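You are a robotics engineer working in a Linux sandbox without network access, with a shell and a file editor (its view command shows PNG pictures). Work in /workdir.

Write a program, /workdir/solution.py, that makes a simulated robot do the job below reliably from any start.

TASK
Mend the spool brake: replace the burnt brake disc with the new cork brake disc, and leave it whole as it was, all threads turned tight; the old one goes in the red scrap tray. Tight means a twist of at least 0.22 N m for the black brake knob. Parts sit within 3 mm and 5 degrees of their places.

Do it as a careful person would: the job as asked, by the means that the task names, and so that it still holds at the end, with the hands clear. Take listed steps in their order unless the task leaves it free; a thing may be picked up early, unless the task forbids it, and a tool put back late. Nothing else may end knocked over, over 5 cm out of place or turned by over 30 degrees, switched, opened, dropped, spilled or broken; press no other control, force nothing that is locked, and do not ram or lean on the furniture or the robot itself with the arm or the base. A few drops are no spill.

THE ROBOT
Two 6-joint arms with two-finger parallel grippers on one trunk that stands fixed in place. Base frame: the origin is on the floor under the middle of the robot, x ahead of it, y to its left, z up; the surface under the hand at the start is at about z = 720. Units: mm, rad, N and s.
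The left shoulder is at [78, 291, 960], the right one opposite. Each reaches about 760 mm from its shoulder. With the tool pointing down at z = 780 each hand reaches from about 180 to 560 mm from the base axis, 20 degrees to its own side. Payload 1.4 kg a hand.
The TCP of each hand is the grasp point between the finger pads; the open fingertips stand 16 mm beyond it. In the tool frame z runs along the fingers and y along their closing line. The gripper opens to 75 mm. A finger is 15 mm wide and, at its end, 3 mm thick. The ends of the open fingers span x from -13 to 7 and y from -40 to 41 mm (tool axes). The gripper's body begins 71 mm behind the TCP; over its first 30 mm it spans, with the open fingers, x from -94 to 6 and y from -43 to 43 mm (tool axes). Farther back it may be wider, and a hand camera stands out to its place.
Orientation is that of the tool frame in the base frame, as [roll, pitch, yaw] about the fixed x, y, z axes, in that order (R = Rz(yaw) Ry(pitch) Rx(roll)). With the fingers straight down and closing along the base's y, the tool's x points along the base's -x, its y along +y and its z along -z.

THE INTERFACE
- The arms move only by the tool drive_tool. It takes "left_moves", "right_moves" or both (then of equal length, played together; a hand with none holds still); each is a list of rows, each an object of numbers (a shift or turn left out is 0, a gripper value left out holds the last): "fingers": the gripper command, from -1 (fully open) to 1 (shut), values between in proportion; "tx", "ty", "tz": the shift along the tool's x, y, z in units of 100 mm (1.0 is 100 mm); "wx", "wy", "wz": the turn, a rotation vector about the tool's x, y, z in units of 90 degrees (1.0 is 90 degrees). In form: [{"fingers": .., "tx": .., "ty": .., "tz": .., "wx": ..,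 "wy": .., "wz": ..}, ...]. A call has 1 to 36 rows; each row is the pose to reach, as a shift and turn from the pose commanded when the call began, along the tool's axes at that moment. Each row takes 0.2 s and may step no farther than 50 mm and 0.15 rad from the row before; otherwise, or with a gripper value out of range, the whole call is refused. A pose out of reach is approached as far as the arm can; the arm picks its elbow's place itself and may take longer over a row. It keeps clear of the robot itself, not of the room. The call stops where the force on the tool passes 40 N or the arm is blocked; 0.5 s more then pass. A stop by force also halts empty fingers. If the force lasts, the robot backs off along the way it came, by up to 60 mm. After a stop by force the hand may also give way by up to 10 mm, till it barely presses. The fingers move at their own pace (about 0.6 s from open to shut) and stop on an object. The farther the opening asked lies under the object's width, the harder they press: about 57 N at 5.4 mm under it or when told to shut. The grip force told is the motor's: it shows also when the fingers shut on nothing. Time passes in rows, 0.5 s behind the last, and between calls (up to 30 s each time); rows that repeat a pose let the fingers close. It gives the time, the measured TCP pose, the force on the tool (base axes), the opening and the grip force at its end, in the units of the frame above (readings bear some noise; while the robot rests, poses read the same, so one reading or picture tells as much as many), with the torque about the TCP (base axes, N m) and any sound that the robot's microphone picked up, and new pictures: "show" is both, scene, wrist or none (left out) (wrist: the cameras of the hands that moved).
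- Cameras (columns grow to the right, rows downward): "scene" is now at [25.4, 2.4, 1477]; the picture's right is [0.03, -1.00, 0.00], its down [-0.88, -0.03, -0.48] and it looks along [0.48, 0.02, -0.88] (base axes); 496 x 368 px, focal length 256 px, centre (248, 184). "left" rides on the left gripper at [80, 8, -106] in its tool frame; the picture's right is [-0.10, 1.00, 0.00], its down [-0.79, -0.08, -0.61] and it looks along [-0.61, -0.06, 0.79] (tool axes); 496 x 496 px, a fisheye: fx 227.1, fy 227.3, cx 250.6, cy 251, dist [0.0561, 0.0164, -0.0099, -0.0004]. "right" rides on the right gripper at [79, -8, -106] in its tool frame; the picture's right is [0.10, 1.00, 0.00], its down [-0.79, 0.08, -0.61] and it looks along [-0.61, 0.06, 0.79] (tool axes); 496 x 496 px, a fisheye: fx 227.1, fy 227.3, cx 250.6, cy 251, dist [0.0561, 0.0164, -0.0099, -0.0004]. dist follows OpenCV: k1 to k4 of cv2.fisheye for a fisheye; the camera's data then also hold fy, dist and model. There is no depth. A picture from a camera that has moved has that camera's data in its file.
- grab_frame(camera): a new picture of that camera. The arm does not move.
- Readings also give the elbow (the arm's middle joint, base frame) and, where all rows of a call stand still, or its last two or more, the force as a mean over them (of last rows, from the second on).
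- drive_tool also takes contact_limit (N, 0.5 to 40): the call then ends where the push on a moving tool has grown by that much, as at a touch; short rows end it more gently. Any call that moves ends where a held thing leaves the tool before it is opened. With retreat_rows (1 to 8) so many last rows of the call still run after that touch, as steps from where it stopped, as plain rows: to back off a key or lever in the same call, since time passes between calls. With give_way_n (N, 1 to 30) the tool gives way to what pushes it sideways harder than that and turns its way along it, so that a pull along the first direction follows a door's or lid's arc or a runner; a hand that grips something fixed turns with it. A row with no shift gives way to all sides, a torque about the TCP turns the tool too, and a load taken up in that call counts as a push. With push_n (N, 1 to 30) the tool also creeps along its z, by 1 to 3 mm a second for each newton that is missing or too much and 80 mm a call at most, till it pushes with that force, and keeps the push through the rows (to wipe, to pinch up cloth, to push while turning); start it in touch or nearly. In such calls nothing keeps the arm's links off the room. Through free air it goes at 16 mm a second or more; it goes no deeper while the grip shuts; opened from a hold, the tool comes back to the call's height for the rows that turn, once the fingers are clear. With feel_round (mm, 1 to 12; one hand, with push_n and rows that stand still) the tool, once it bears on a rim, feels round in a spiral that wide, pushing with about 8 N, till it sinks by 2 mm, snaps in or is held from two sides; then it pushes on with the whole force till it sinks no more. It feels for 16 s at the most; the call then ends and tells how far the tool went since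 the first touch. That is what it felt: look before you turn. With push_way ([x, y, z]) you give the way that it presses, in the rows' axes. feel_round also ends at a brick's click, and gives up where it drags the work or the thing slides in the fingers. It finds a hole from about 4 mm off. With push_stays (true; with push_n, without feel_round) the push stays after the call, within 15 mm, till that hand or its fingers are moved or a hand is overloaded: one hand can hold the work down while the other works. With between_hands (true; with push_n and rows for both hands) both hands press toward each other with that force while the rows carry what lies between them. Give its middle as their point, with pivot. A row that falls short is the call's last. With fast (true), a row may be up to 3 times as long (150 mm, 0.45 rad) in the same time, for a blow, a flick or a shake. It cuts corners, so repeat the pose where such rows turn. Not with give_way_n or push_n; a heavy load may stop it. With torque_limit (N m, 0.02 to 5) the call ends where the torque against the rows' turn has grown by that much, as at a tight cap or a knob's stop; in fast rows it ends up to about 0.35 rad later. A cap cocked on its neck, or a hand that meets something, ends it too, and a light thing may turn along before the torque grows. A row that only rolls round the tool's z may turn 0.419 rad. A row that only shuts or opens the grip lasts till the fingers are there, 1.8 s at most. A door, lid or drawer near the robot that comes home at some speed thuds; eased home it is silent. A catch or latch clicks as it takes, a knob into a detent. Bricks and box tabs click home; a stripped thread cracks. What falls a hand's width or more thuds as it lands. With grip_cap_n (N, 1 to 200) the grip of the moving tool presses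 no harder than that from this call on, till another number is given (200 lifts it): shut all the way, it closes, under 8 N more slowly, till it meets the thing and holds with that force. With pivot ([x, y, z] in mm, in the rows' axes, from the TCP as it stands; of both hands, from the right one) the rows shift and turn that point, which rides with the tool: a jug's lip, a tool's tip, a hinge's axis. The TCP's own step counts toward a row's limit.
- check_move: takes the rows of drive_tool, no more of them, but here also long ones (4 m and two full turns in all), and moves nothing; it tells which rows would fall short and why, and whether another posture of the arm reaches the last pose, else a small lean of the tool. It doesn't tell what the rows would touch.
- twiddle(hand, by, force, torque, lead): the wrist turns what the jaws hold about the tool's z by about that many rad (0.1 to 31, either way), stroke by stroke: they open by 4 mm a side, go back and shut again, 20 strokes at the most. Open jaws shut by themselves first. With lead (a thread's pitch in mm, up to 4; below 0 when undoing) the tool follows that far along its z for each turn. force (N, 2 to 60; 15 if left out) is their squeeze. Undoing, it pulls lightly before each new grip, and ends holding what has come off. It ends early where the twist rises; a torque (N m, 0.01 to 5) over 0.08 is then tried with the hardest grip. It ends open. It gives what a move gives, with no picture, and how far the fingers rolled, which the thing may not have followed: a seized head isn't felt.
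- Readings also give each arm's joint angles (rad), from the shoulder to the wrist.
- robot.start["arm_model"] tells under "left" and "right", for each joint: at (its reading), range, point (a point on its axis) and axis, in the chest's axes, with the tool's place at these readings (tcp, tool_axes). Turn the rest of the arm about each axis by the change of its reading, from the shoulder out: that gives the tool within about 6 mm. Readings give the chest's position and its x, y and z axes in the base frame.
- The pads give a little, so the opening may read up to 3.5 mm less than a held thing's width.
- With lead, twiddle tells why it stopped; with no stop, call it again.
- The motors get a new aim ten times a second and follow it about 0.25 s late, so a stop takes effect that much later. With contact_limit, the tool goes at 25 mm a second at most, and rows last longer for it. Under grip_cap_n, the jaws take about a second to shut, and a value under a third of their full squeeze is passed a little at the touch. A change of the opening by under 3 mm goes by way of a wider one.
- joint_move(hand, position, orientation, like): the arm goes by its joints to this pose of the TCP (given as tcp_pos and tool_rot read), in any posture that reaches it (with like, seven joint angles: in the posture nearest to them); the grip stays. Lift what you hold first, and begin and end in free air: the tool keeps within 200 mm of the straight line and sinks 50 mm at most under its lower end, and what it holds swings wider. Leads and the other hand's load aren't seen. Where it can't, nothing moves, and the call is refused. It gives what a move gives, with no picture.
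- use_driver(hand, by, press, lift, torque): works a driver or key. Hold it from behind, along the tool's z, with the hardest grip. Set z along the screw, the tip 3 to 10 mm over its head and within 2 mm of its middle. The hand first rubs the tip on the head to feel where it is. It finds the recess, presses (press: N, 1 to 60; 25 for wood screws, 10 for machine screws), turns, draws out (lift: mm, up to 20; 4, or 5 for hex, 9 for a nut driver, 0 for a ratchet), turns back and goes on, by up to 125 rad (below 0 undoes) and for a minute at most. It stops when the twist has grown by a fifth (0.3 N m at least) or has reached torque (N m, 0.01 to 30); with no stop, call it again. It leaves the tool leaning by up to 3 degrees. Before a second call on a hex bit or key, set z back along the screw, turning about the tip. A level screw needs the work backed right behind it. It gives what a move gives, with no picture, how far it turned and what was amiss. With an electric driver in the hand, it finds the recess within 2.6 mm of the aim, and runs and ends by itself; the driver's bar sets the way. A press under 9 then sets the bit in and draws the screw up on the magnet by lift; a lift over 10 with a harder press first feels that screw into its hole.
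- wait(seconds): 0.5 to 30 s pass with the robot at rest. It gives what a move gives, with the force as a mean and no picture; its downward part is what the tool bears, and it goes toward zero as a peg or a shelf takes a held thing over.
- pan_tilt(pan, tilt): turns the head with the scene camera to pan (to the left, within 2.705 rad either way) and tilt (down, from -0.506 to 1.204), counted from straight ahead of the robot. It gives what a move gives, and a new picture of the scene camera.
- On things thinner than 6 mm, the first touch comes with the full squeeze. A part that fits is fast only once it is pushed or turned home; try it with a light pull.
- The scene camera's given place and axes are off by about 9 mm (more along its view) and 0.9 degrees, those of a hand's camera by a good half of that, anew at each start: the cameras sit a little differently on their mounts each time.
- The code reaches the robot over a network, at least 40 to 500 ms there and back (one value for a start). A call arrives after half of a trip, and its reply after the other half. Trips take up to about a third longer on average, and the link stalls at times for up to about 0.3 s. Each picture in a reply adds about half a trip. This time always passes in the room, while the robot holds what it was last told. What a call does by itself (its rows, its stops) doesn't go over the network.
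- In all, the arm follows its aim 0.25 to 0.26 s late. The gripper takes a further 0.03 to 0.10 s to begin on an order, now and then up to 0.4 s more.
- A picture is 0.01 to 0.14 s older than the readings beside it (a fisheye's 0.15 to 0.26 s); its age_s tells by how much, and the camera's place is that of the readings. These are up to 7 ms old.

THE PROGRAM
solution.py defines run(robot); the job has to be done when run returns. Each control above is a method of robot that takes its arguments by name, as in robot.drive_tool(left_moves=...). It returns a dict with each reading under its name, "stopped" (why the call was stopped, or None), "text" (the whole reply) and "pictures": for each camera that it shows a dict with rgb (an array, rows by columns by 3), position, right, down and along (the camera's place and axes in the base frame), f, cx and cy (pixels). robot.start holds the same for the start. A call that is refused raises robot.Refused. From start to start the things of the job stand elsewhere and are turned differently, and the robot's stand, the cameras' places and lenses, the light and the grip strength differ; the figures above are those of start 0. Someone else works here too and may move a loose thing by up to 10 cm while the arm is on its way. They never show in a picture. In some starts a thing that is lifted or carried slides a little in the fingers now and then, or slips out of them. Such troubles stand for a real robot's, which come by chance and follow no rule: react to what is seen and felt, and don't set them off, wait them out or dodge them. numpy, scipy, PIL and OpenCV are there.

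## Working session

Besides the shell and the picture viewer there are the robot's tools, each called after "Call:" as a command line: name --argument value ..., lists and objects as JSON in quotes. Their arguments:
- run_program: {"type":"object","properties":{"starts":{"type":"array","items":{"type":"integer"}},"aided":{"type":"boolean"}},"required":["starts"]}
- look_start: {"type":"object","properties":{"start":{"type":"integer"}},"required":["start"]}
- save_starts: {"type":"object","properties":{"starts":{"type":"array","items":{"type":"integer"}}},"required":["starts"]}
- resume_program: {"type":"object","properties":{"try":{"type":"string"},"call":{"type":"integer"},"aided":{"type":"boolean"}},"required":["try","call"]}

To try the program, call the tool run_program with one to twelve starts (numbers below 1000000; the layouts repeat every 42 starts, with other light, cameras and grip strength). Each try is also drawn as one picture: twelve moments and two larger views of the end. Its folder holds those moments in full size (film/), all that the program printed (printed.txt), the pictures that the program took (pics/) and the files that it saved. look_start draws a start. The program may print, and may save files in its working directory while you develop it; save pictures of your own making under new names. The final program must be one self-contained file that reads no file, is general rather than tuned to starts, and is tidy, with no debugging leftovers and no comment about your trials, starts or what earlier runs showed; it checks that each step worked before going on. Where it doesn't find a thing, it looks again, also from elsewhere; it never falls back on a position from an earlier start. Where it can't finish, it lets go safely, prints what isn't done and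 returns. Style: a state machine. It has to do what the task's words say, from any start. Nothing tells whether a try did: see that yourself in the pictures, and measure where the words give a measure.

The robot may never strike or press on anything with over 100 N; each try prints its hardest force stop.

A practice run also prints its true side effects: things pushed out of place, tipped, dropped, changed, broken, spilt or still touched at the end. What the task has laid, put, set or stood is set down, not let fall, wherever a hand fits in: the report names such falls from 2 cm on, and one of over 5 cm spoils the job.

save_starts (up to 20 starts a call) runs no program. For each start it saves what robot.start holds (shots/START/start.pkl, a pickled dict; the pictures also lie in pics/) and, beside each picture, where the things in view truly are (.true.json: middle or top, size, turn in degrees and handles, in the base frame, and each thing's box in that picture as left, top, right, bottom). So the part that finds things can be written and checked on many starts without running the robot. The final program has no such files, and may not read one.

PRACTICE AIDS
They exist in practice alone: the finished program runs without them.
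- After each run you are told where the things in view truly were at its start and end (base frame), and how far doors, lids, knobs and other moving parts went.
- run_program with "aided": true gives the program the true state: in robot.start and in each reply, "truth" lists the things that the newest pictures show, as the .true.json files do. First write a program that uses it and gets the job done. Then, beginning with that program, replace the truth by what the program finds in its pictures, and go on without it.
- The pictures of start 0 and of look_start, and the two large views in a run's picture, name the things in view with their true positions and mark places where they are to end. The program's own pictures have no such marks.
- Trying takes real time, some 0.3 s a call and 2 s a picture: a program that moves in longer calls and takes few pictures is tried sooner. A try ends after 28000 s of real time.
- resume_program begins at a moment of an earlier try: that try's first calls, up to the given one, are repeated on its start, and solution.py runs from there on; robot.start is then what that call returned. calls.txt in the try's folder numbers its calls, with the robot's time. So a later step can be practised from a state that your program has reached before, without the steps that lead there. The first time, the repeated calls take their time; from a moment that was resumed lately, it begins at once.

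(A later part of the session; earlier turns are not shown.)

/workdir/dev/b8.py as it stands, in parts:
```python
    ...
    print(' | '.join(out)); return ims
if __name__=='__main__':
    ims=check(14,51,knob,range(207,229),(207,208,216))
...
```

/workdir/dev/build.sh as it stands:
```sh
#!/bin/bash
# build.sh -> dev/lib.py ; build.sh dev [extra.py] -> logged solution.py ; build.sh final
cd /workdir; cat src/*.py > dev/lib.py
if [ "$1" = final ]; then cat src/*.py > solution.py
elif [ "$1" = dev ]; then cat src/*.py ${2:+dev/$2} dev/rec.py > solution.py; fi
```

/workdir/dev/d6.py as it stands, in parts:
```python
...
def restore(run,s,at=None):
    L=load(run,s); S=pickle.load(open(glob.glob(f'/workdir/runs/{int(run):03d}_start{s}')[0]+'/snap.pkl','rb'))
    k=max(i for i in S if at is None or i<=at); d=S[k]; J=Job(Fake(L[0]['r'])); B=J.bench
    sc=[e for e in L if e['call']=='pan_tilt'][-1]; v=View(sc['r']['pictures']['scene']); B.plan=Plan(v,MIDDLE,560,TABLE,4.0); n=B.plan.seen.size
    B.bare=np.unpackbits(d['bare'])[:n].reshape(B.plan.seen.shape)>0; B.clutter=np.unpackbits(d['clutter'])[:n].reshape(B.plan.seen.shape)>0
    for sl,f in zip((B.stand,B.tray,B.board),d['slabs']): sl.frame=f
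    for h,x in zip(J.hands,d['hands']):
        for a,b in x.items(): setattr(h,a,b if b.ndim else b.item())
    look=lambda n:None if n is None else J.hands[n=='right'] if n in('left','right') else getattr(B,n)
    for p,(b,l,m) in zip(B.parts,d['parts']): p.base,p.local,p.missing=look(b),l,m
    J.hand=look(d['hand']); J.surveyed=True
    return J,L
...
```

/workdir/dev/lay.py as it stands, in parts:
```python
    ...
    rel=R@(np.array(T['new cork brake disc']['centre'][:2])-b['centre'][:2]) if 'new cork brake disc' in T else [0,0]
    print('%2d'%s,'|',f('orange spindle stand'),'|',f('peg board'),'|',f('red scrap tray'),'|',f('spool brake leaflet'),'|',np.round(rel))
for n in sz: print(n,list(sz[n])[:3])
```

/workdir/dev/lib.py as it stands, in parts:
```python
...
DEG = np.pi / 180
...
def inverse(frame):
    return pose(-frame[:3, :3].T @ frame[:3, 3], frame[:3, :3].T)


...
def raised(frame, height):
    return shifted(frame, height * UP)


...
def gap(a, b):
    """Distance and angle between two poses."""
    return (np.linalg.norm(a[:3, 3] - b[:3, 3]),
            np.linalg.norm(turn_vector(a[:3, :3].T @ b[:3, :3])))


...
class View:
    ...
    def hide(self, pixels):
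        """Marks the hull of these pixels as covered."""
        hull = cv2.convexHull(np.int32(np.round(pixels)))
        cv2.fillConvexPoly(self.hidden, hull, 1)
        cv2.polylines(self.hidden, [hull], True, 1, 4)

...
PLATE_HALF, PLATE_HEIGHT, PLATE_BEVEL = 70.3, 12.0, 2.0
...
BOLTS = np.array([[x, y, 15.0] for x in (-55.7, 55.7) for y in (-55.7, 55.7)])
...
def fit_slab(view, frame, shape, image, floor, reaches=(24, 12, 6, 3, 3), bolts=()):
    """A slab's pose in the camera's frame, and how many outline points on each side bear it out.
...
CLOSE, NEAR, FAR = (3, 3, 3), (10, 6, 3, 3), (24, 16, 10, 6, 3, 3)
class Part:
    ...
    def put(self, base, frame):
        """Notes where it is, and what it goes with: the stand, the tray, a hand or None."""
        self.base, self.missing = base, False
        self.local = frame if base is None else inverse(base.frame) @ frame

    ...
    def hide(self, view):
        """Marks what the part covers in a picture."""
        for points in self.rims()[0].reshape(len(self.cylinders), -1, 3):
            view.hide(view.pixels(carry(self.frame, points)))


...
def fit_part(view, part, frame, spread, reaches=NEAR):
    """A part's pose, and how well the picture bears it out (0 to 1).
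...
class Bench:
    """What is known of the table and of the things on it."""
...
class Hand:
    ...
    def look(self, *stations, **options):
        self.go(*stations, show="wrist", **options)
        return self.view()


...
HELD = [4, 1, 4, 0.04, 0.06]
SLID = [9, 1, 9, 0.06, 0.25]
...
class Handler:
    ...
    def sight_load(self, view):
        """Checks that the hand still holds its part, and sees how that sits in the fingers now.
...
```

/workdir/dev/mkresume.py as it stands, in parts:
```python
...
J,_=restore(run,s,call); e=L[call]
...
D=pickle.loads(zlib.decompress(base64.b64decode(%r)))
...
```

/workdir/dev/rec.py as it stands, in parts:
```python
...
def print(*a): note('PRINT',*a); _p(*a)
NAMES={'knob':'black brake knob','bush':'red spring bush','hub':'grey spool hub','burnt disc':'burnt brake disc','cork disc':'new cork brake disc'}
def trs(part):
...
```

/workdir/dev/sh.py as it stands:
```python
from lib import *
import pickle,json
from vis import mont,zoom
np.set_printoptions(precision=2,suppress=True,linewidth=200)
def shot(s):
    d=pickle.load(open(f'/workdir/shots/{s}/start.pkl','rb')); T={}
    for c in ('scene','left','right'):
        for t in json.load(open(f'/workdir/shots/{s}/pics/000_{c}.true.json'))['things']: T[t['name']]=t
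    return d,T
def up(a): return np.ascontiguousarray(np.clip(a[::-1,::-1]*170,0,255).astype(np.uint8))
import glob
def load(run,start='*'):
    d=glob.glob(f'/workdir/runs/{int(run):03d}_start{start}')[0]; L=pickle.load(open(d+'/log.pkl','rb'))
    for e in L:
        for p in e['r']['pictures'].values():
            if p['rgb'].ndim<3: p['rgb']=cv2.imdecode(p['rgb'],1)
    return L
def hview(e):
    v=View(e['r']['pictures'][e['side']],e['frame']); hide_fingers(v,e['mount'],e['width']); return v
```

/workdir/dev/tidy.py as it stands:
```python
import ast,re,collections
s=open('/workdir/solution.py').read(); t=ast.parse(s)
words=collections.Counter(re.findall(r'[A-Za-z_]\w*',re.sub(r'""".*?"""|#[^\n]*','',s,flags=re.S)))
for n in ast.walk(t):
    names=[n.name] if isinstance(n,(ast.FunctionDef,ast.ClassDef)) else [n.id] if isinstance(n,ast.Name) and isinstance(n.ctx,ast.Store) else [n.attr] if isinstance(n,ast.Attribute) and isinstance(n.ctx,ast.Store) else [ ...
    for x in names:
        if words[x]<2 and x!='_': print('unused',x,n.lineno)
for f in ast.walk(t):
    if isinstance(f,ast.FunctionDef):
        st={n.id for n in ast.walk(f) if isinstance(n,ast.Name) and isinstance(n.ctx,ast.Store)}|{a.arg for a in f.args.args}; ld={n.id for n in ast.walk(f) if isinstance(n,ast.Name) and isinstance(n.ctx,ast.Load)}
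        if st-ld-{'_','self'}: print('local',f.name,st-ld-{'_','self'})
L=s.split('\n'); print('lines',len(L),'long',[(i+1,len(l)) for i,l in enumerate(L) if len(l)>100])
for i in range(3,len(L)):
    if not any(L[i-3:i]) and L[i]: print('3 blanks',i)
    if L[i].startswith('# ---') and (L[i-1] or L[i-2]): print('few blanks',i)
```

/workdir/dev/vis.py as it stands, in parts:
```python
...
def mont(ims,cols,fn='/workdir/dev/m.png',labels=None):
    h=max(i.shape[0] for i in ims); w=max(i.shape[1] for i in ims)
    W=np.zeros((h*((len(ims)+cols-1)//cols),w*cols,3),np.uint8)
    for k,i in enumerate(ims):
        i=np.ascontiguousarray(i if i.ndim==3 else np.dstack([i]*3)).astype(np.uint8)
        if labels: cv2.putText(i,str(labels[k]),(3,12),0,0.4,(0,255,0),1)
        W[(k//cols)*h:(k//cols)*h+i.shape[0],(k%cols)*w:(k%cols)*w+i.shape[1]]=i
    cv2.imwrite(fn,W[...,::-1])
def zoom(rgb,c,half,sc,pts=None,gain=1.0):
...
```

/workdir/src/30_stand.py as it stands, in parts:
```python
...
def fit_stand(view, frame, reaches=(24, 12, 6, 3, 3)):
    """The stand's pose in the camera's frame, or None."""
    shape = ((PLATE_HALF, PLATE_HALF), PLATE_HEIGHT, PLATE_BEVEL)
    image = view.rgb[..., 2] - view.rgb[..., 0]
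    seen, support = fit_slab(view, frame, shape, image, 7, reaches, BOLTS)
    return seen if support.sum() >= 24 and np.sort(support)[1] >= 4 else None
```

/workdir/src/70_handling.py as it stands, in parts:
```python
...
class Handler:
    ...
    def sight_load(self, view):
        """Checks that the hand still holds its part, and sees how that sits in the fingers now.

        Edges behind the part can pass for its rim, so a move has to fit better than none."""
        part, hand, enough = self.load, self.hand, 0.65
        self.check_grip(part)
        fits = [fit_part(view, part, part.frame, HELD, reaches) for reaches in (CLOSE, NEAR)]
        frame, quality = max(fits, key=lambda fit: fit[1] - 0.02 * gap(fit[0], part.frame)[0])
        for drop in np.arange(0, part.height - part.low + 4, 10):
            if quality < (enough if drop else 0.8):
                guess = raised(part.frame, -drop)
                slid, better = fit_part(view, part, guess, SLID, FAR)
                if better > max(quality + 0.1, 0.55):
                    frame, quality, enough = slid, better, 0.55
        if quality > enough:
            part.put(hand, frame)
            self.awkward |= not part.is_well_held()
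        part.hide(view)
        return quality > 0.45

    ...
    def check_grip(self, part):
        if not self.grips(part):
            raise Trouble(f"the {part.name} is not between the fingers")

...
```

View /workdir/dev/m.png

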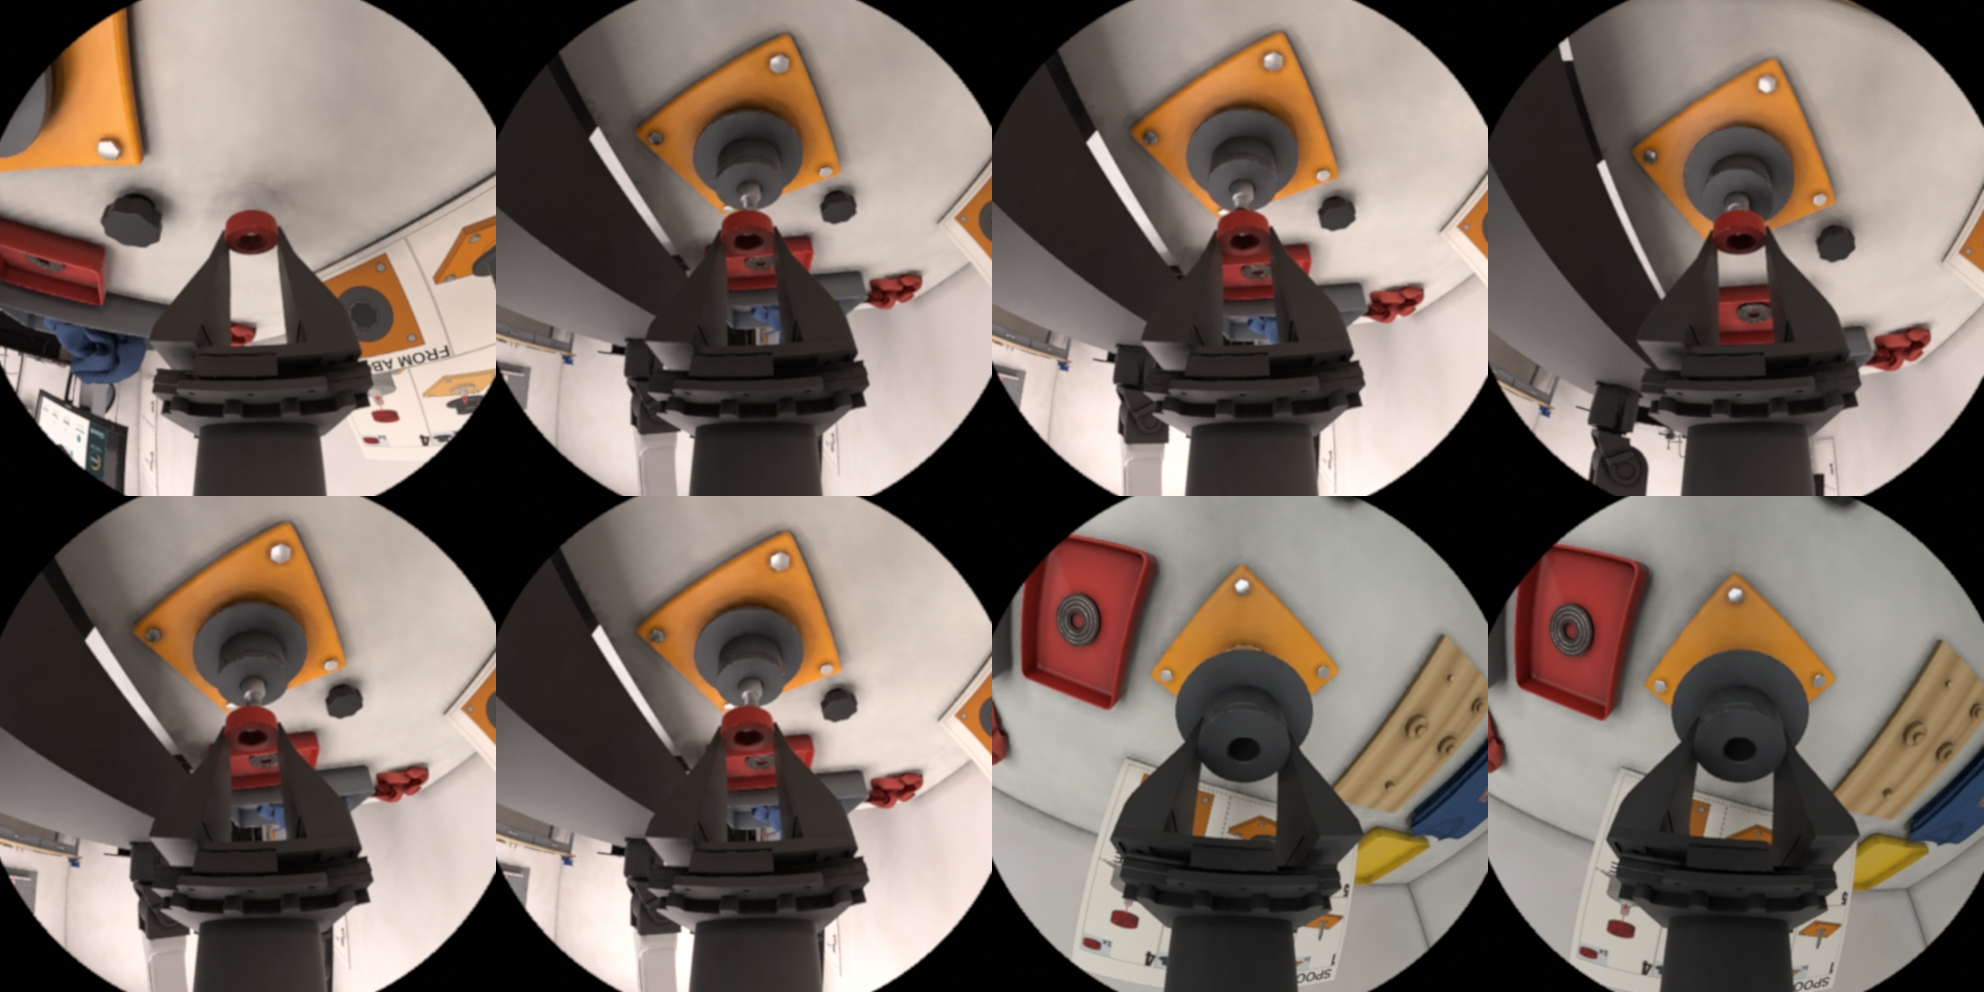

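```bash
cd /workdir/dev; ls ../runs/*/log.pkl | wc -l; ls ../runs/*/log.pkl | sed 's/.*runs\///;s/_.*//' | uniq -c | tail -20 | tr '\n' ' '; cat > m2.py <<'EOF'
from sh import *
def sight(view, part):
    enough=0.65
    fits = [fit_part(view, part, part.frame, HELD, reaches) for reaches in (CLOSE, NEAR)]
    frame, quality = max(fits, key=lambda fit: fit[1] - 0.02 * gap(fit[0], part.frame)[0])
    s=' '.join('q%.2f d%.1f a%.1f |'%(q,gap(f,part.frame)[0],gap(f,part.frame)[1]/DEG) for f,q in fits)
    for drop in np.arange(0, part.height - part.low + 4, 10):
        if quality < (enough if drop else 0.8):
            slid, better = fit_part(view, part, raised(part.frame, -drop), SLID, FAR)
            s+=' slid q%.2f d%.1f a%.1f |'%(better,gap(slid,part.frame)[0],gap(slid,part.frame)[1]/DEG)
            if better > max(quality + 0.1, 0.55): frame, quality, enough = slid, better, 0.55
    return frame,quality,s
if __name__=='__main__':
  L=load(54,2025); B=Bench(); S=pickle.load(open('../runs/054_start2025/snap.pkl','rb')); B.tray.frame=S[155]['slabs'][1]
  e=L[162]; good=inverse(e['frame'])@e['parts']['bush']; ims=[]
  for c in (162,163,164,165,166,170,171,172,173,174,178,179,180):
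    e=L[c]; v=hview(e); B.bush.put(None,e['frame']@good)
    print(c,sight(v,B.bush)[2]); B.tray.hide(v); print('   hid',sight(v,B.bush)[2])
    im=np.uint8(v.rgb).copy(); im[v.hidden>0]=im[v.hidden>0]//2+[0,0,60]; ims.append(zoom(im,(250,235),60,3))
  mont(ims,5)
EOF
python3 m2.py
```

```text
121
      4 013       3 014       1 015       8 017       1 018      12 019      12 020      10 021       3 022       1 024      12 025      12 026      12 027       1 028       1 029       2 035       1 044       1 052       1 053       8 054 162 q0.78 d3.9 a5.7 | q0.78 d3.9 a5.7 | slid q0.78 d3.8 a5.9 |
   hid q0.86 d1.1 a2.4 | q0.86 d1.1 a2.4 |
163 q0.57 d1.5 a3.6 | q0.57 d1.5 a3.6 | slid q0.70 d12.3 a19.1 |
   hid q0.79 d1.5 a3.6 | q0.79 d1.5 a3.6 | slid q0.74 d3.1 a6.8 |
164 q1.00 d0.4 a0.7 | q1.00 d0.4 a0.7 |
   hid q1.00 d0.4 a0.7 | q1.00 d0.4 a0.7 |
165 q0.62 d0.9 a2.2 | q0.78 d5.6 a7.5 | slid q0.78 d5.4 a7.8 |
   hid q0.86 d0.9 a2.2 | q0.86 d0.9 a2.2 |
166 q0.98 d0.3 a0.8 | q0.98 d0.3 a0.8 |
   hid q0.98 d0.3 a0.8 | q0.98 d0.3 a0.8 |
170 q0.64 d3.5 a6.5 | q0.76 d6.8 a9.9 | slid q0.76 d6.7 a10.8 |
   hid q0.86 d1.3 a3.0 | q0.86 d1.3 a2.9 |
171 q0.99 d0.8 a1.7 | q0.99 d0.8 a1.7 |
   hid q0.99 d0.8 a1.7 | q0.99 d0.8 a1.7 |
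172 q0.62 d1.1 a2.2 | q0.76 d6.7 a9.1 | slid q0.76 d7.0 a9.4 |
   hid q0.86 d1.1 a2.2 | q0.86 d1.1 a2.2 |
173 q1.00 d0.6 a0.6 | q1.00 d0.6 a0.6 |
   hid q1.00 d0.6 a0.6 | q1.00 d0.6 a0.6 |
174 q0.61 d1.0 a2.1 | q0.76 d6.0 a8.1 | slid q0.77 d5.8 a8.5 |
   hid q0.86 d1.0 a2.1 | q0.86 d0.9 a2.1 |
178 q0.80 d0.5 a1.1 | q0.80 d0.5 a1.1 |
   hid q1.00 d0.4 a1.2 | q1.00 d0.4 a1.2 |
179 q0.71 d0.2 a0.4 | q0.71 d0.2 a0.4 | slid q0.71 d0.3 a0.5 |
   hid q0.85 d0.2 a0.4 | q0.85 d0.2 a0.4 |
180 q0.76 d0.4 a1.1 | q0.76 d0.4 a1.1 | slid q0.76 d0.3 a0.9 |
   hid q0.91 d0.3 a1.2 | q0.91 d0.3 a1.2 |
```

View /workdir/dev/m.png

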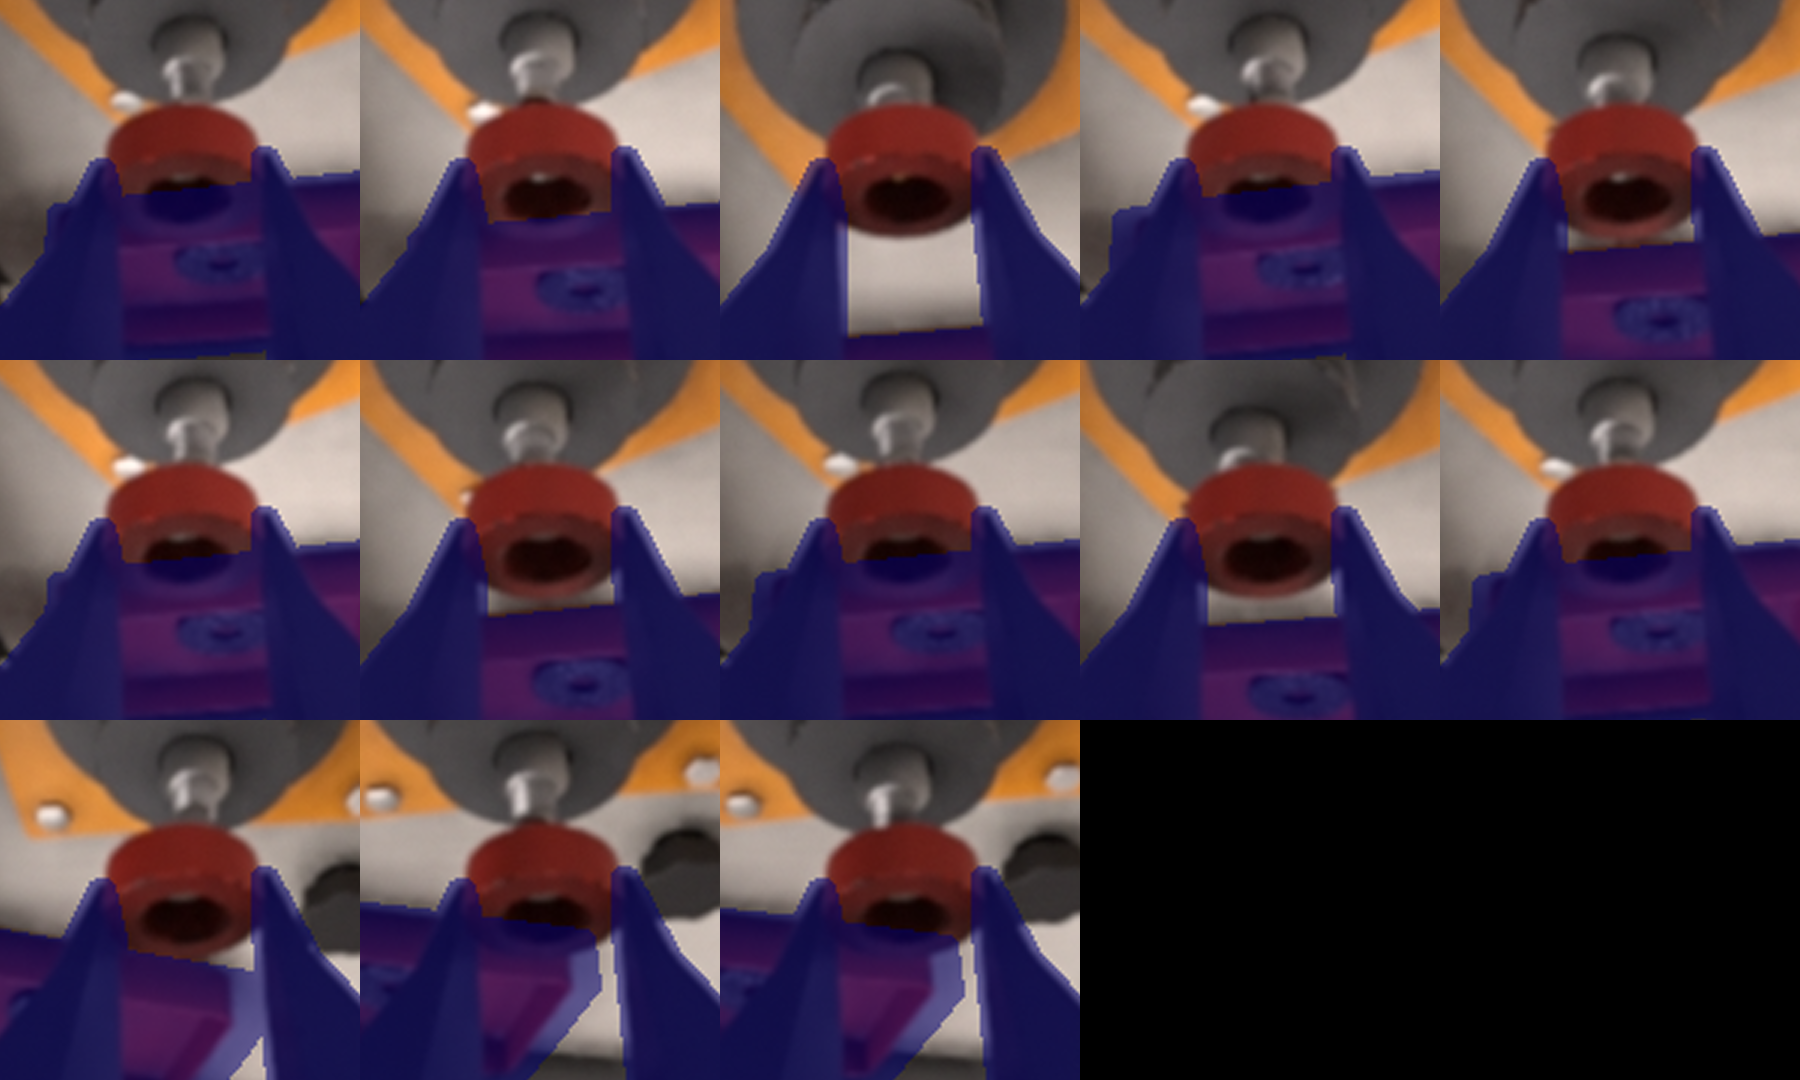

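```bash
cd /workdir/dev; nproc; cat > m3.py <<'EOF'
from sh import *
from m2 import sight
import sys,os
from multiprocessing import Pool
shape=((PLATE_HALF, PLATE_HALF), PLATE_HEIGHT, PLATE_BEVEL)
def one(d):
    run,st=os.path.basename(d).split('_start'); L=load(run,st); B=Bench(); out=[]; T={}
    try: S=pickle.load(open(d+'/snap.pkl','rb'))
    except Exception: S=None
    for c,e in enumerate(L):
        for t in e['r'].get('truth') or []: T[t['name']]=t
        if 'frame' not in e or 'hub' not in e.get('parts',{}): continue
        for part,w,nm in ((B.hub,48,'grey spool hub'),(B.bush,30.5,'red spring bush')):
            f=e['parts'][part.name]
            if abs(e['width']-w)>1.5 or np.linalg.norm(f[:2,3]-e['stand'][:2,3])>15 or nm not in T: continue
            v=hview(e); part.put(None,f)
            if part is B.bush:
                if not S: continue
                B.tray.frame=S[max(k for k in S if k<=c)]['slabs'][1]; v0=hview(e); f0,q0,_=sight(v0,part); B.tray.hide(v)
            f,q,_=sight(v,part); part.put(None,f); part.hide(v)
            seen,sup=fit_slab(v,e['stand'],shape,v.rgb[...,2]-v.rgb[...,0],7,(24,12,6,3,3),BOLTS)
            rel=e['stand'][:3,:3]@(inverse(v.frame@seen)@f)[:3,3]
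            tr=np.array(T[nm]['centre'])-[*T['orange spindle stand']['centre'][:2],720+part.height/2]
            out.append((part.name,run,st,c,sorted(sup),rel-tr,rel[2],q,(q0,gap(f0,f)[0]) if part is B.bush else None))
    return out
ds=[os.path.dirname(p) for r in ('025','026','027','054') for p in sorted(glob.glob(f'../runs/{r}_*/log.pkl'))]
R=sum(Pool(4).map(one,ds),[]); pickle.dump(R,open('m3.pkl','wb'))
for n in ('hub','bush'):
    A=[r for r in R if r[0]==n]
    old=[r for r in A if sum(r[4])>=24 and r[4][1]>=4]; print(n,len(A),'old ok',len(old),'err xy p50,p95,max',np.percentile([np.hypot(*r[5][:2]) for r in old],[50,95,100]))
    for r in A:
        if not(sum(r[4])>=24 and r[4][1]>=4): print('  ',r[1:4],[int(x) for x in r[4]],r[5],'h%.0f'%r[6])
print([ (r[1:4],round(r[7],2),np.round(r[8],2)) for r in R if r[0]=='bush' and (r[8][1]>0.3 or r[7]<0.7)])
L=load(54,2025); B=Bench(); S=pickle.load(open('../runs/054_start2025/snap.pkl','rb')); B.tray.frame=S[155]['slabs'][1]
e=L[162]; good=cur=inverse(e['frame'])@e['parts']['bush']
for c in (162,163,165,170,172,174,163,163,163):
    e=L[c]; v=hview(e); B.bush.put(None,e['frame']@cur); B.tray.hide(v); f,q,_=sight(v,B.bush); cur=inverse(e['frame'])@f; print(c,'%.2f'%q,np.array(gap(cur,good))/[1,DEG])
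EOF
time python3 m3.py
```

```text
2
hub 388 old ok 387 err xy p50,p95,max [0.78 1.95 3.94]
   ('054', '2022', 129) [3, 3, 15, 15] [-0.92 -0.18  0.64] h90
bush 278 old ok 278 err xy p50,p95,max [1.08 2.22 3.41]
[(('054', '2022', 75), np.float64(1.0), array([0.97, 0.57])), (('054', '2025', 162), np.float64(0.86), array([0.78, 2.82])), (('054', '2025', 163), np.float64(0.74), array([0.72, 8.98])), (('054', '2025', 165), np.float64(0.87), array([0.78, 4.31])), (('054', '2025', 170), np.float64(0.87), array([0.76, 5.36])), (('054', '2025', 172), np.float64(0.86), array([0.76, 5.66])), (('054', '2025', 174), np.float64(0.86), array([0.76, 4.81]))]
162 0.86 [1.08 2.38]
163 0.77 [1.83 4.53]
165 0.83 [1.82 3.85]
170 0.83 [2.06 4.42]
172 0.83 [1.95 3.75]
174 0.86 [1.94 3.66]
163 0.77 [2.24 5.26]
163 0.74 [2.79 6.19]
163 0.74 [3.14 6.78]
real	0m47.235s
user	1m26.602s
sys	0m3.944s
```

```bash
cd /workdir; python3 - <<'EOF'
p='src/70_handling.py'; s=open(p).read()
old='''        Edges behind the part can pass for its rim, so a move has to fit better than none."""
        part, hand, enough = self.load, self.hand, 0.65
        self.check_grip(part)
'''
new='''        Edges behind the part can pass for its rim, so a move has to fit better than none.
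        Against the tray, the rim of a red part does not show at all."""
        part, hand, enough = self.load, self.hand, 0.65
        self.check_grip(part)
        if part.colour is is_red:
            self.bench.tray.hide(view)
'''
assert old in s; open(p,'w').write(s.replace(old,new))
p='src/30_stand.py'; s=open(p).read()
old='np.sort(support)[1] >= 4'; assert old in s
open(p,'w').write(s.replace(old,'np.sort(support)[:2].sum() >= 4'))
EOF
dev/build.sh; for r in 048 049 050 051 052 053; do echo "== $r"; ls runs/${r}_start2099 | tr '\n' ' '; echo; wc -l < runs/${r}_start2099/calls.txt; done; cat dev/x_resume.py | cut -c1-200 | head -40; cat dev/mkresume.py; grep -n "STATE\|TROUBLE" runs/052_start2099/out.txt | head -40
```

```text
== 048
calls.txt film.png printed.txt solution.py 
177
== 049
calls.txt film.png printed.txt solution.py 
135
== 050
calls.txt film.png printed.txt solution.py 
132
== 051
calls.txt film.png printed.txt solution.py 
4
== 052
calls.txt film.png log.pkl out.txt printed.txt snap.pkl solution.py 
180
== 053
calls.txt film.png log.pkl out.txt printed.txt snap.pkl solution.py 
222


import base64,zlib,pickle,types
D=pickle.loads(zlib.decompress(base64.b64decode('eJztXQt8E8W635CW8GzgAArySBGBovgARZDXRATD44JaDsqjUNI2bVraprYpLzkkCFKByEPC0wcConJAREClHGAXuIB4EJEqHEVhsQgUhAZUCOeE5u7uzCazs7PdHK/Hq7/bT392d+Y/M9/3/+bxze5
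def run(robot):
    st,d=D['st'],D['d']
    for p in st['pictures'].values(): p['rgb']=np.full(p['shape'],128,np.uint8)
    J=Job(types.SimpleNamespace(start=st)); B=J.bench; J.robot=robot
    B.plan=Plan(View(st['pictures']['scene']),MIDDLE,560,TABLE,4.0); n=B.plan.seen.size
    B.bare,B.clutter=(np.unpackbits(d[k])[:n].reshape(B.plan.seen.shape)>0 for k in('bare','clutter'))
    for sl,f in zip((B.stand,B.tray,B.board),d['slabs']): sl.frame=f
    for h,x in zip(J.hands,d['hands']):
        for a,b in x.items(): setattr(h,a,b if b.ndim else b.item())
        h.robot=robot; h.take(robot.start); h.command=D['cmd'][h.side]; h.open_views=[]
    look=lambda n:None if n is None else J.hands[n=='right'] if n in('left','right') else getattr(B,n)
    for p,(b,l,m) in zip(B.parts,d['parts']): p.base,p.local,p.missing=look(b),l,m
    J.hand=look(D['side']); J.surveyed=True
    getattr(B,D['name']).put(J.hand,J.hand.frame@D['local'])
    J.sight_load(J.hand.look())
    J.work()
# writes dev/x_resume.py: picks the job up at a logged call, with the part in the hand
from d6 import *
from c2 import chain
import base64,zlib
run,s,call,name=int(sys.argv[1]),int(sys.argv[2]),int(sys.argv[3]),sys.argv[4]
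L=load(run,s); S=pickle.load(open(glob.glob(f'/workdir/runs/{run:03d}_start{s}')[0]+'/snap.pkl','rb')); d=S[max(i for i in S if i<=call)]
J,_=restore(run,s,call); e=L[call]
st={k:v for k,v in L[0]['r'].items() if k not in('truth','text')}
st['pictures']={k:dict(p,rgb=np.zeros((1,1,3),np.uint8),shape=p['rgb'].shape) for k,p in st['pictures'].items()}
cmd={c['side']:c['c1'] for c in chain(L) if c['i']<=call}
data=dict(st=st,d=d,cmd=cmd,side=e['side'],local=inverse(e['frame']@inverse(e['mount']))@e['parts'][getattr(J.bench,name).name],name=name)
open('x_resume.py','w').write('''

import base64,zlib,pickle,types
D=pickle.loads(zlib.decompress(base64.b64decode(%r)))
def run(robot):
    st,d=D['st'],D['d']
    for p in st['pictures'].values(): p['rgb']=np.full(p['shape'],128,np.uint8)
    J=Job(types.SimpleNamespace(start=st)); B=J.bench; J.robot=robot
    B.plan=Plan(View(st['pictures']['scene']),MIDDLE,560,TABLE,4.0); n=B.plan.seen.size
    B.bare,B.clutter=(np.unpackbits(d[k])[:n].reshape(B.plan.seen.shape)>0 for k in('bare','clutter'))
    for sl,f in zip((B.stand,B.tray,B.board),d['slabs']): sl.frame=f
    for h,x in zip(J.hands,d['hands']):
        for a,b in x.items(): setattr(h,a,b if b.ndim else b.item())
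        h.robot=robot; h.take(robot.start); h.command=D['cmd'][h.side]; h.open_views=[]
    look=lambda n:None if n is None else J.hands[n=='right'] if n in('left','right') else getattr(B,n)
    for p,(b,l,m) in zip(B.parts,d['parts']): p.base,p.local,p.missing=look(b),l,m
    J.hand=look(D['side']); J.surveyed=True
    getattr(B,D['name']).put(J.hand,J.hand.frame@D['local'])
    J.sight_load(J.hand.look())
    J.work()
'''%base64.b64encode(zlib.compress(pickle.dumps(data))).decode())
1:  0    0 STATE survey
2:  3    7 STATE search_part
3:  5   18 STATE unscrew_knob
10: 63  252 STATE park_knob
14: 68  268 STATE park_bush
23: 81  307 STATE park_hub
32: 91  337 STATE scrap_burnt_disc
44:102  368 STATE fit_cork_disc
59:117  411 STATE fit_hub
64:121  426 TROUBLE the hand does not get over the hub
65:123  429 STATE fit_hub
70:127  445 TROUBLE the hand does not get over the hub
71:129  449 STATE fit_hub
76:133  465 TROUBLE the hand does not get over the hub
77:135  469 STATE fit_hub
82:139  485 TROUBLE the hand does not get over the hub
83:141  488 STATE fit_hub
88:145  504 TROUBLE the hand does not get over the hub
89:147  507 STATE fit_hub
94:151  523 TROUBLE the hand does not get over the hub
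95:153  527 STATE fit_hub
100:157  542 TROUBLE the hand does not get over the hub
101:159  546 STATE fit_hub
106:163  561 TROUBLE the hand does not get over the hub
107:165  565 STATE fit_hub
112:169  581 TROUBLE the hand does not get over the hub
113:171  584 STATE fit_hub
118:175  600 TROUBLE the hand does not get over the hub
119:177  603 STATE fit_hub
```

```bash
cd /workdir; sed -n 59,66p runs/052_start2099/out.txt | cut -c1-200; sed -n 120,126p runs/052_start2099/calls.txt | cut -c1-160; cd dev; cat > mkresume2.py <<'EOF'
# writes dev/x_resume.py: picks the job up at a logged state change
from sh import *
import base64,zlib,sys,re
run,s,call=map(int,sys.argv[1:4])
L=load(run,s); d=pickle.load(open(f'/workdir/runs/{run:03d}_start{s}/snap.pkl','rb'))[call]
st={k:v for k,v in L[0]['r'].items() if k not in('truth','text')}
st['pictures']={k:dict(p,rgb=np.zeros((1,1,3),np.uint8),shape=p['rgb'].shape) for k,p in st['pictures'].items()}
t=open('mkresume.py').read().split("write('''")[1].split("'''%")[0]
t=t.replace("h.command=D['cmd'][h.side]; ","").replace("look(D['side'])","look(d['hand'])")
t=re.sub(r"    getattr\(B,D\['name'\]\).*\n    J.sight_load.*\n","",t)
open('x_resume.py','w').write(t%base64.b64encode(zlib.compress(pickle.dumps(dict(st=st,d=d)))).decode())
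EOF
python3 mkresume2.py 52 2099 123; tail -5 x_resume.py; cd ..; dev/build.sh dev x_resume.py
```

```text
117  411 STATE fit_hub
118  415    part hub q0.08 [-126.5 -184.2   -6.7] slant 2.3 TRUE [-129, -173, 0] t0 y-62
119  418    part hub q1.00 [-127.8 -190.3  -10.5] slant 3.5 TRUE [-129, -173, 0] t0 y-62
120  422    part hub q1.00 [-124.8 -198.9   -7.3] slant 4.5 TRUE [-129, -173, 0] t0 y-62
121  426    part hub q1.00 [-127.4 -191.2  -11.3] slant 4.5 TRUE [-129, -173, 0] t0 y-62
121  426 TROUBLE the hand does not get over the hub
123  429 STATE fit_hub
124  433    part hub q1.00 [-124.7 -198.8   -6.9] slant 4.1 TRUE [-129, -173, 0] t0 y-62
120 422.1 s drive_tool
121 426.1 s drive_tool
122 427.5 s drive_tool
123 429.6 s drive_tool
124 433.6 s drive_tool
125 437.6 s drive_tool
126 441.8 s drive_tool
        h.robot=robot; h.take(robot.start); h.open_views=[]
    look=lambda n:None if n is None else J.hands[n=='right'] if n in('left','right') else getattr(B,n)
    for p,(b,l,m) in zip(B.parts,d['parts']): p.base,p.local,p.missing=look(b),l,m
    J.hand=look(d['hand']); J.surveyed=True
    J.work()
```

Call:
resume_program --try "052_start2099" --call 123 --aided true

```text
start 2099: the program ran to its end; ended at 768 s after 112 calls; force stops 0; side effects: none; picture: runs/055_start2099/film.png
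truly, at the start (base frame, mm): orange spindle stand middle [364.0, -94.0, 761.0], turned -49.0 degrees; new cork brake disc middle [281.0, 172.0, 745.0], turned -99.0 degrees; grey spool hub middle [364.0, -94.0, 762.0], turned -49.0 degrees; red spring bush middle [364.0, -94.0, 786.0], turned -49.0 degrees; black brake knob middle [364.0, -94.0, 804.0], turned -49.0 degrees; brake scrap top [406.0, -337.0, 724.0], turned -100.0 degrees; peg board middle [299.0, 126.0, 735.0], turned -99.0 degrees; red scrap tray middle [406.0, -337.0, 735.0], turned -100.0 degrees; spool brake leaflet middle [589.0, -19.0, 853.0], turned -87.0 degrees; blue work t-shirt middle [332.0, -542.0, 768.0]; grey laundry tray middle [310.0, -550.0, 750.0], turned 180.0 degrees; folded blue t-shirt middle [327.0, 418.0, 749.0], turned -89.0 degrees
truly, at the end (base frame, mm): orange spindle stand middle [364.0, -94.0, 761.0], turned -49.0 degrees; new cork brake disc middle [363.0, -95.0, 741.0], turned -132.0 degrees; grey spool hub middle [363.0, -95.0, 762.0], turned 35.0 degrees; red spring bush middle [363.0, -94.0, 786.0], turned -48.0 degrees; black brake knob middle [364.0, -94.0, 804.0], turned 19.0 degrees; burnt brake disc middle [408.0, -341.0, 727.0], turned -90.0 degrees; brake scrap top [406.0, -338.0, 724.0], turned -100.0 degrees; blue work t-shirt middle [332.0, -542.0, 768.0]; folded blue t-shirt middle [327.0, 418.0, 749.0], turned -89.0 degrees; grey laundry tray middle [310.0, -550.0, 750.0], turned 180.0 degrees; folded blue t-shirt middle [332.0, 422.0, 729.0], turned -91.0 degrees; red scrap tray middle [406.0, -338.0, 735.0], turned -100.0 degrees; red towel middle [598.0, -582.0, 735.0]
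```

```bash
cd /workdir; head -45 runs/055_start2099/out.txt | cut -c1-200; grep TROUBLE runs/055_start2099/out.txt
```

```text
  0  423 STATE fit_hub
  1  427    part hub q1.00 [-123.5 -198.9   -6.8] slant 4.1 TRUE [-128, -173, 0] t0 y-64
  2  431    part hub q1.00 [-125.9 -191.6  -11.6] slant 4.2 TRUE [-128, -173, 0] t0 y-64
  3  434    part hub q1.00 [-123.4 -199.2   -7.1] slant 4.1 TRUE [-128, -173, 0] t0 y-64
  3  434  route hub right lean -8.0 cost 15 veer -70 to [380.6 -89.4] off [18.6 -9.8 -3.8] [-3.2  2.3  2.3] mount True
  4  436    part hub q1.00 [-123.7 -199.2   -7.7] slant 4.3 TRUE [-128, -173, 0] t0 y-64
  4  436   home miss [-2.2  0.5 -1.6] F [-0.1  0.5 -0.5] lag [-2.   0.9 -1.9]
  5  439    part hub q1.00 [-124.7 -196.1   -7.3] slant 4.1 TRUE [-128, -173, 0] t0 y-64
  6  441    part hub q1.00 [-124.7 -195.9   -7.4] slant 4.1 TRUE [-128, -173, 0] t0 y-64
  6  441   home miss [0.3 0.4 0.1] F [-0.8 -0.1  0.2] lag [-1.1  1.2 -2.6]
  8  445    load hub q0.99 w 48.9 [-1.8  0.3 28.6] -8.0 at [-126.3 -196.2   24.6] TRUE [-129, -174, 31] t0 y-64
  9  450    load hub q1.00 w 48.9 [-2.   0.4 28.9] -8.0 at [ 2.   0.8 99.9] TRUE [5, 4, 107] t2 y34
 10  452    load hub q1.00 w 48.9 [-2.1  0.4 28.7] -8.0 at [-0.2 -0.7 91.6] TRUE [-1, -2, 90] t1 y34
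 10  452   home miss [ 0.4  1.5 -0.9] F [ 0.   0.6 -0.3] lag [-1.7  0.3  0.3]
 14  463   lower hub [ 0.5  0.  24.7] F [ 0.  -0.3  1.1] TRUE [-1, -1, 24] t0 y35
 17  467   let go hub TRUE [0, -1, 24] t0 y35
 17  467   seated hub True q1.00 TRUE [0, -1, 24] t0 y35
 17  467 STATE fit_bush
 18  471    part bush q1.00 [-99.9  86.9   8. ] slant 2.5 TRUE [-94, 77, 0] t0 y-16
 18  471  route bush right lean 13.0 cost 2 veer 11 to [380.6 -89.4] off [23.2 -6.5  4.3] [-2.4  3.2  2.3] mount True
 19  473    part bush q1.00 [-98.6  86.4   8.1] slant 2.3 TRUE [-94, 77, 0] t0 y-16
 19  473   home miss [2.4 1.6 2. ] F [-0.8 -0.2  0.5] lag [-0.   1.3 -2.4]
 20  475    part bush q1.00 [-98.5  85.6   8.5] slant 2.7 TRUE [-94, 77, 0] t0 y-16
 21  478    part bush q1.00 [-98.5  85.7   8.7] slant 2.3 TRUE [-94, 77, 0] t0 y-16
 21  478   home miss [-0.8  0.1  0.2] F [-0.5  0.1  0.8] lag [-0.9 -0.1 -3.7]
 23  482    load bush q1.00 w 30.4 [ 4.3  0.2 22.6] 12.9 at [-99.8  82.8  36.8] TRUE [-96, 74, 28] t1 y-16
 24  485    load bush q1.00 w 30.3 [ 4.3  0.3 22.6] 12.8 at [  0.4  -0.1 101.9] TRUE [-4, -2, 95] t1 y-47
 25  487    load bush q1.00 w 30.3 [ 4.2  0.3 22.7] 12.6 at [ 1.4  0.4 93.6] TRUE [1, 0, 93] t1 y-48
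 26  490    load bush q1.00 w 30.3 [ 4.2  0.3 22.6] 12.7 at [ 0.4  0.2 92.3] TRUE [0, 0, 91] t0 y-48
 26  490   home miss [-0.5  0.  -1.4] F [-0.4 -0.3  1. ] lag [-2.  -0.4 -4.9]
 28  496   lower bush [ 0.4 -0.1 60.9] F [-1.  -1.6  1.7] TRUE [0, 0, 60] t0 y-48
 31  501   let go bush TRUE [-1, -1, 60] t0 y-48
 31  501   seated bush True q1.00 TRUE [-1, -1, 60] t0 y-48
 31  501 STATE fit_knob
 32  504    part knob q0.90 [  78.8 -112.5   -0.1] slant 1.7 TRUE [73, -103, 0] t0 y-99
 32  504  route knob right lean 13.0 cost 1 veer 0 to [380.6 -89.4] off [18.6 -9.1 -1.4] [-3.2  2.4  2.3] mount True
 33  506    part knob q0.91 [  78.1 -110.2   -0.5] slant 1.9 TRUE [73, -103, 0] t0 y-99
 33  506   home miss [0.3 1.8 0.6] F [0.6 1.7 0.5] lag [-2.2  0.3 -3.8]
 34  508    part knob q0.90 [  78.3 -109.5   -0.3] slant 2.1 TRUE [73, -103, 0] t0 y-99
 34  508   home miss [0.4 1.2 0.8] F [-0.2 -0.1  1.3] lag [-1.8  0.7 -3.3]
 36  512    load knob q0.85 w 42.1 [ 3.5  0.2 24.4] 12.7 at [  73.5 -111.5   27.1] TRUE [69, -105, 27] t1 y-99
 37  515    load knob q0.89 w 42.1 [ 3.5  0.1 24.4] 12.8 at [-0.5 -0.  99.4] TRUE [0, 0, 98] t2 y-80
 38  519    load knob q0.85 w 42.1 [ 3.5  0.1 24.4] 12.8 at [ 2.7 -1.2 98.4] TRUE [5, -2, 97] t1 y-35
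 39  523    load knob q0.81 w 42.1 [ 3.4  0.1 24.5] 12.7 at [-2.   0.4 93. ] TRUE [-6, 0, 92] t2 y-78
 40  527    load knob q0.86 w 42.1 [ 3.6  0.2 24.4] 13.1 at [-1.1  0.5 94.6] TRUE [-4, 3, 93] t1 y-125
```

View /workdir/runs/048_start2099/film.png

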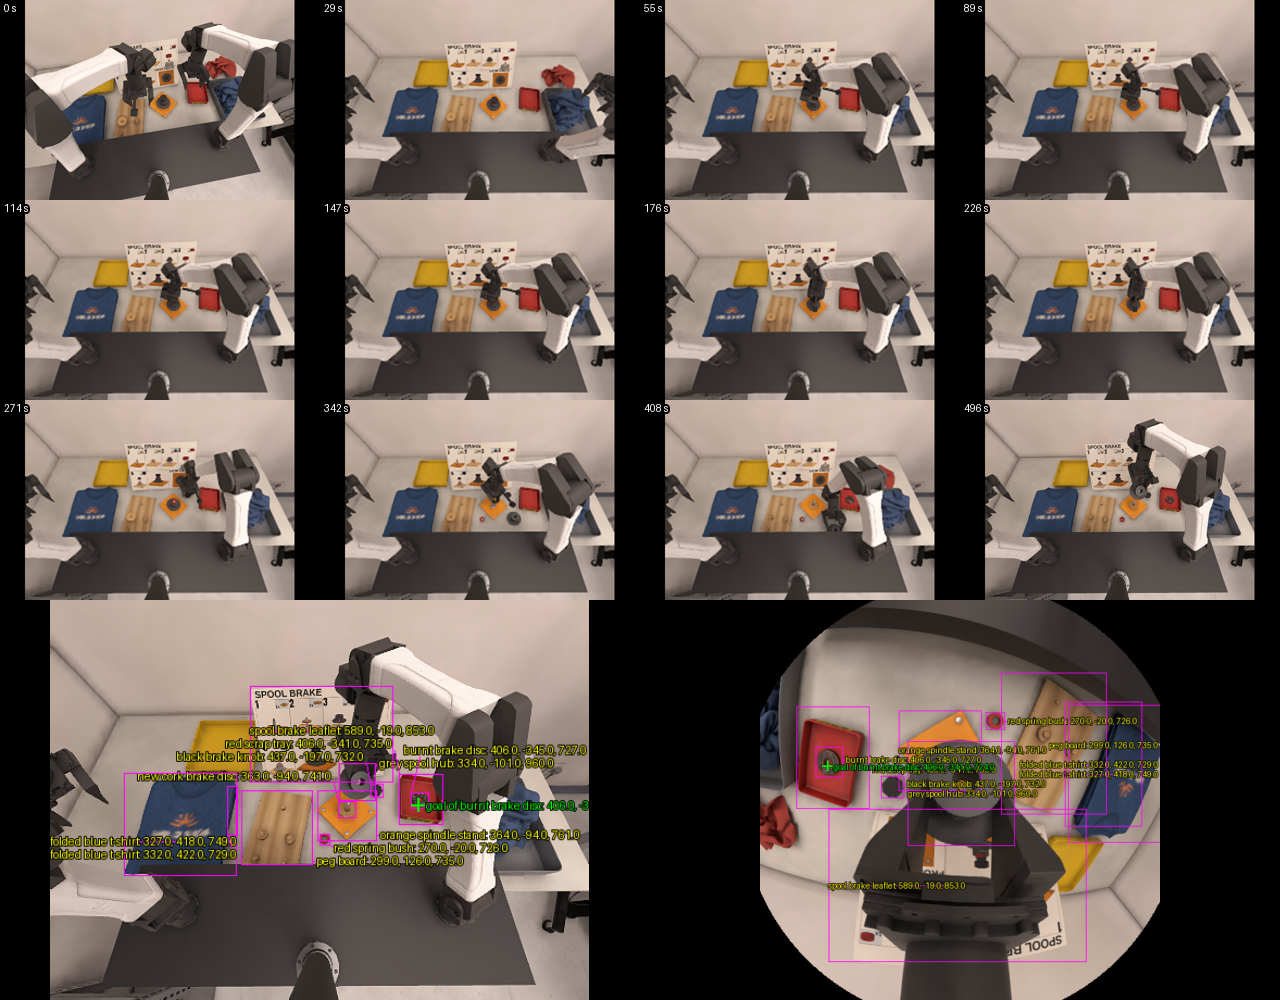

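```bash
cd /workdir; dev/build.sh final; python3 dev/tidy.py; cp solution.py dev/solution_056.py; rm -rf dev/src_056; cp -r src dev/src_056; grep -n "open(\|pickle\|truth\|print(" solution.py
```

```text
lines 1853 long []
1848:        print(f"Gave up ({trouble}). Not done: {undone or 'taking the hand away'}")
```

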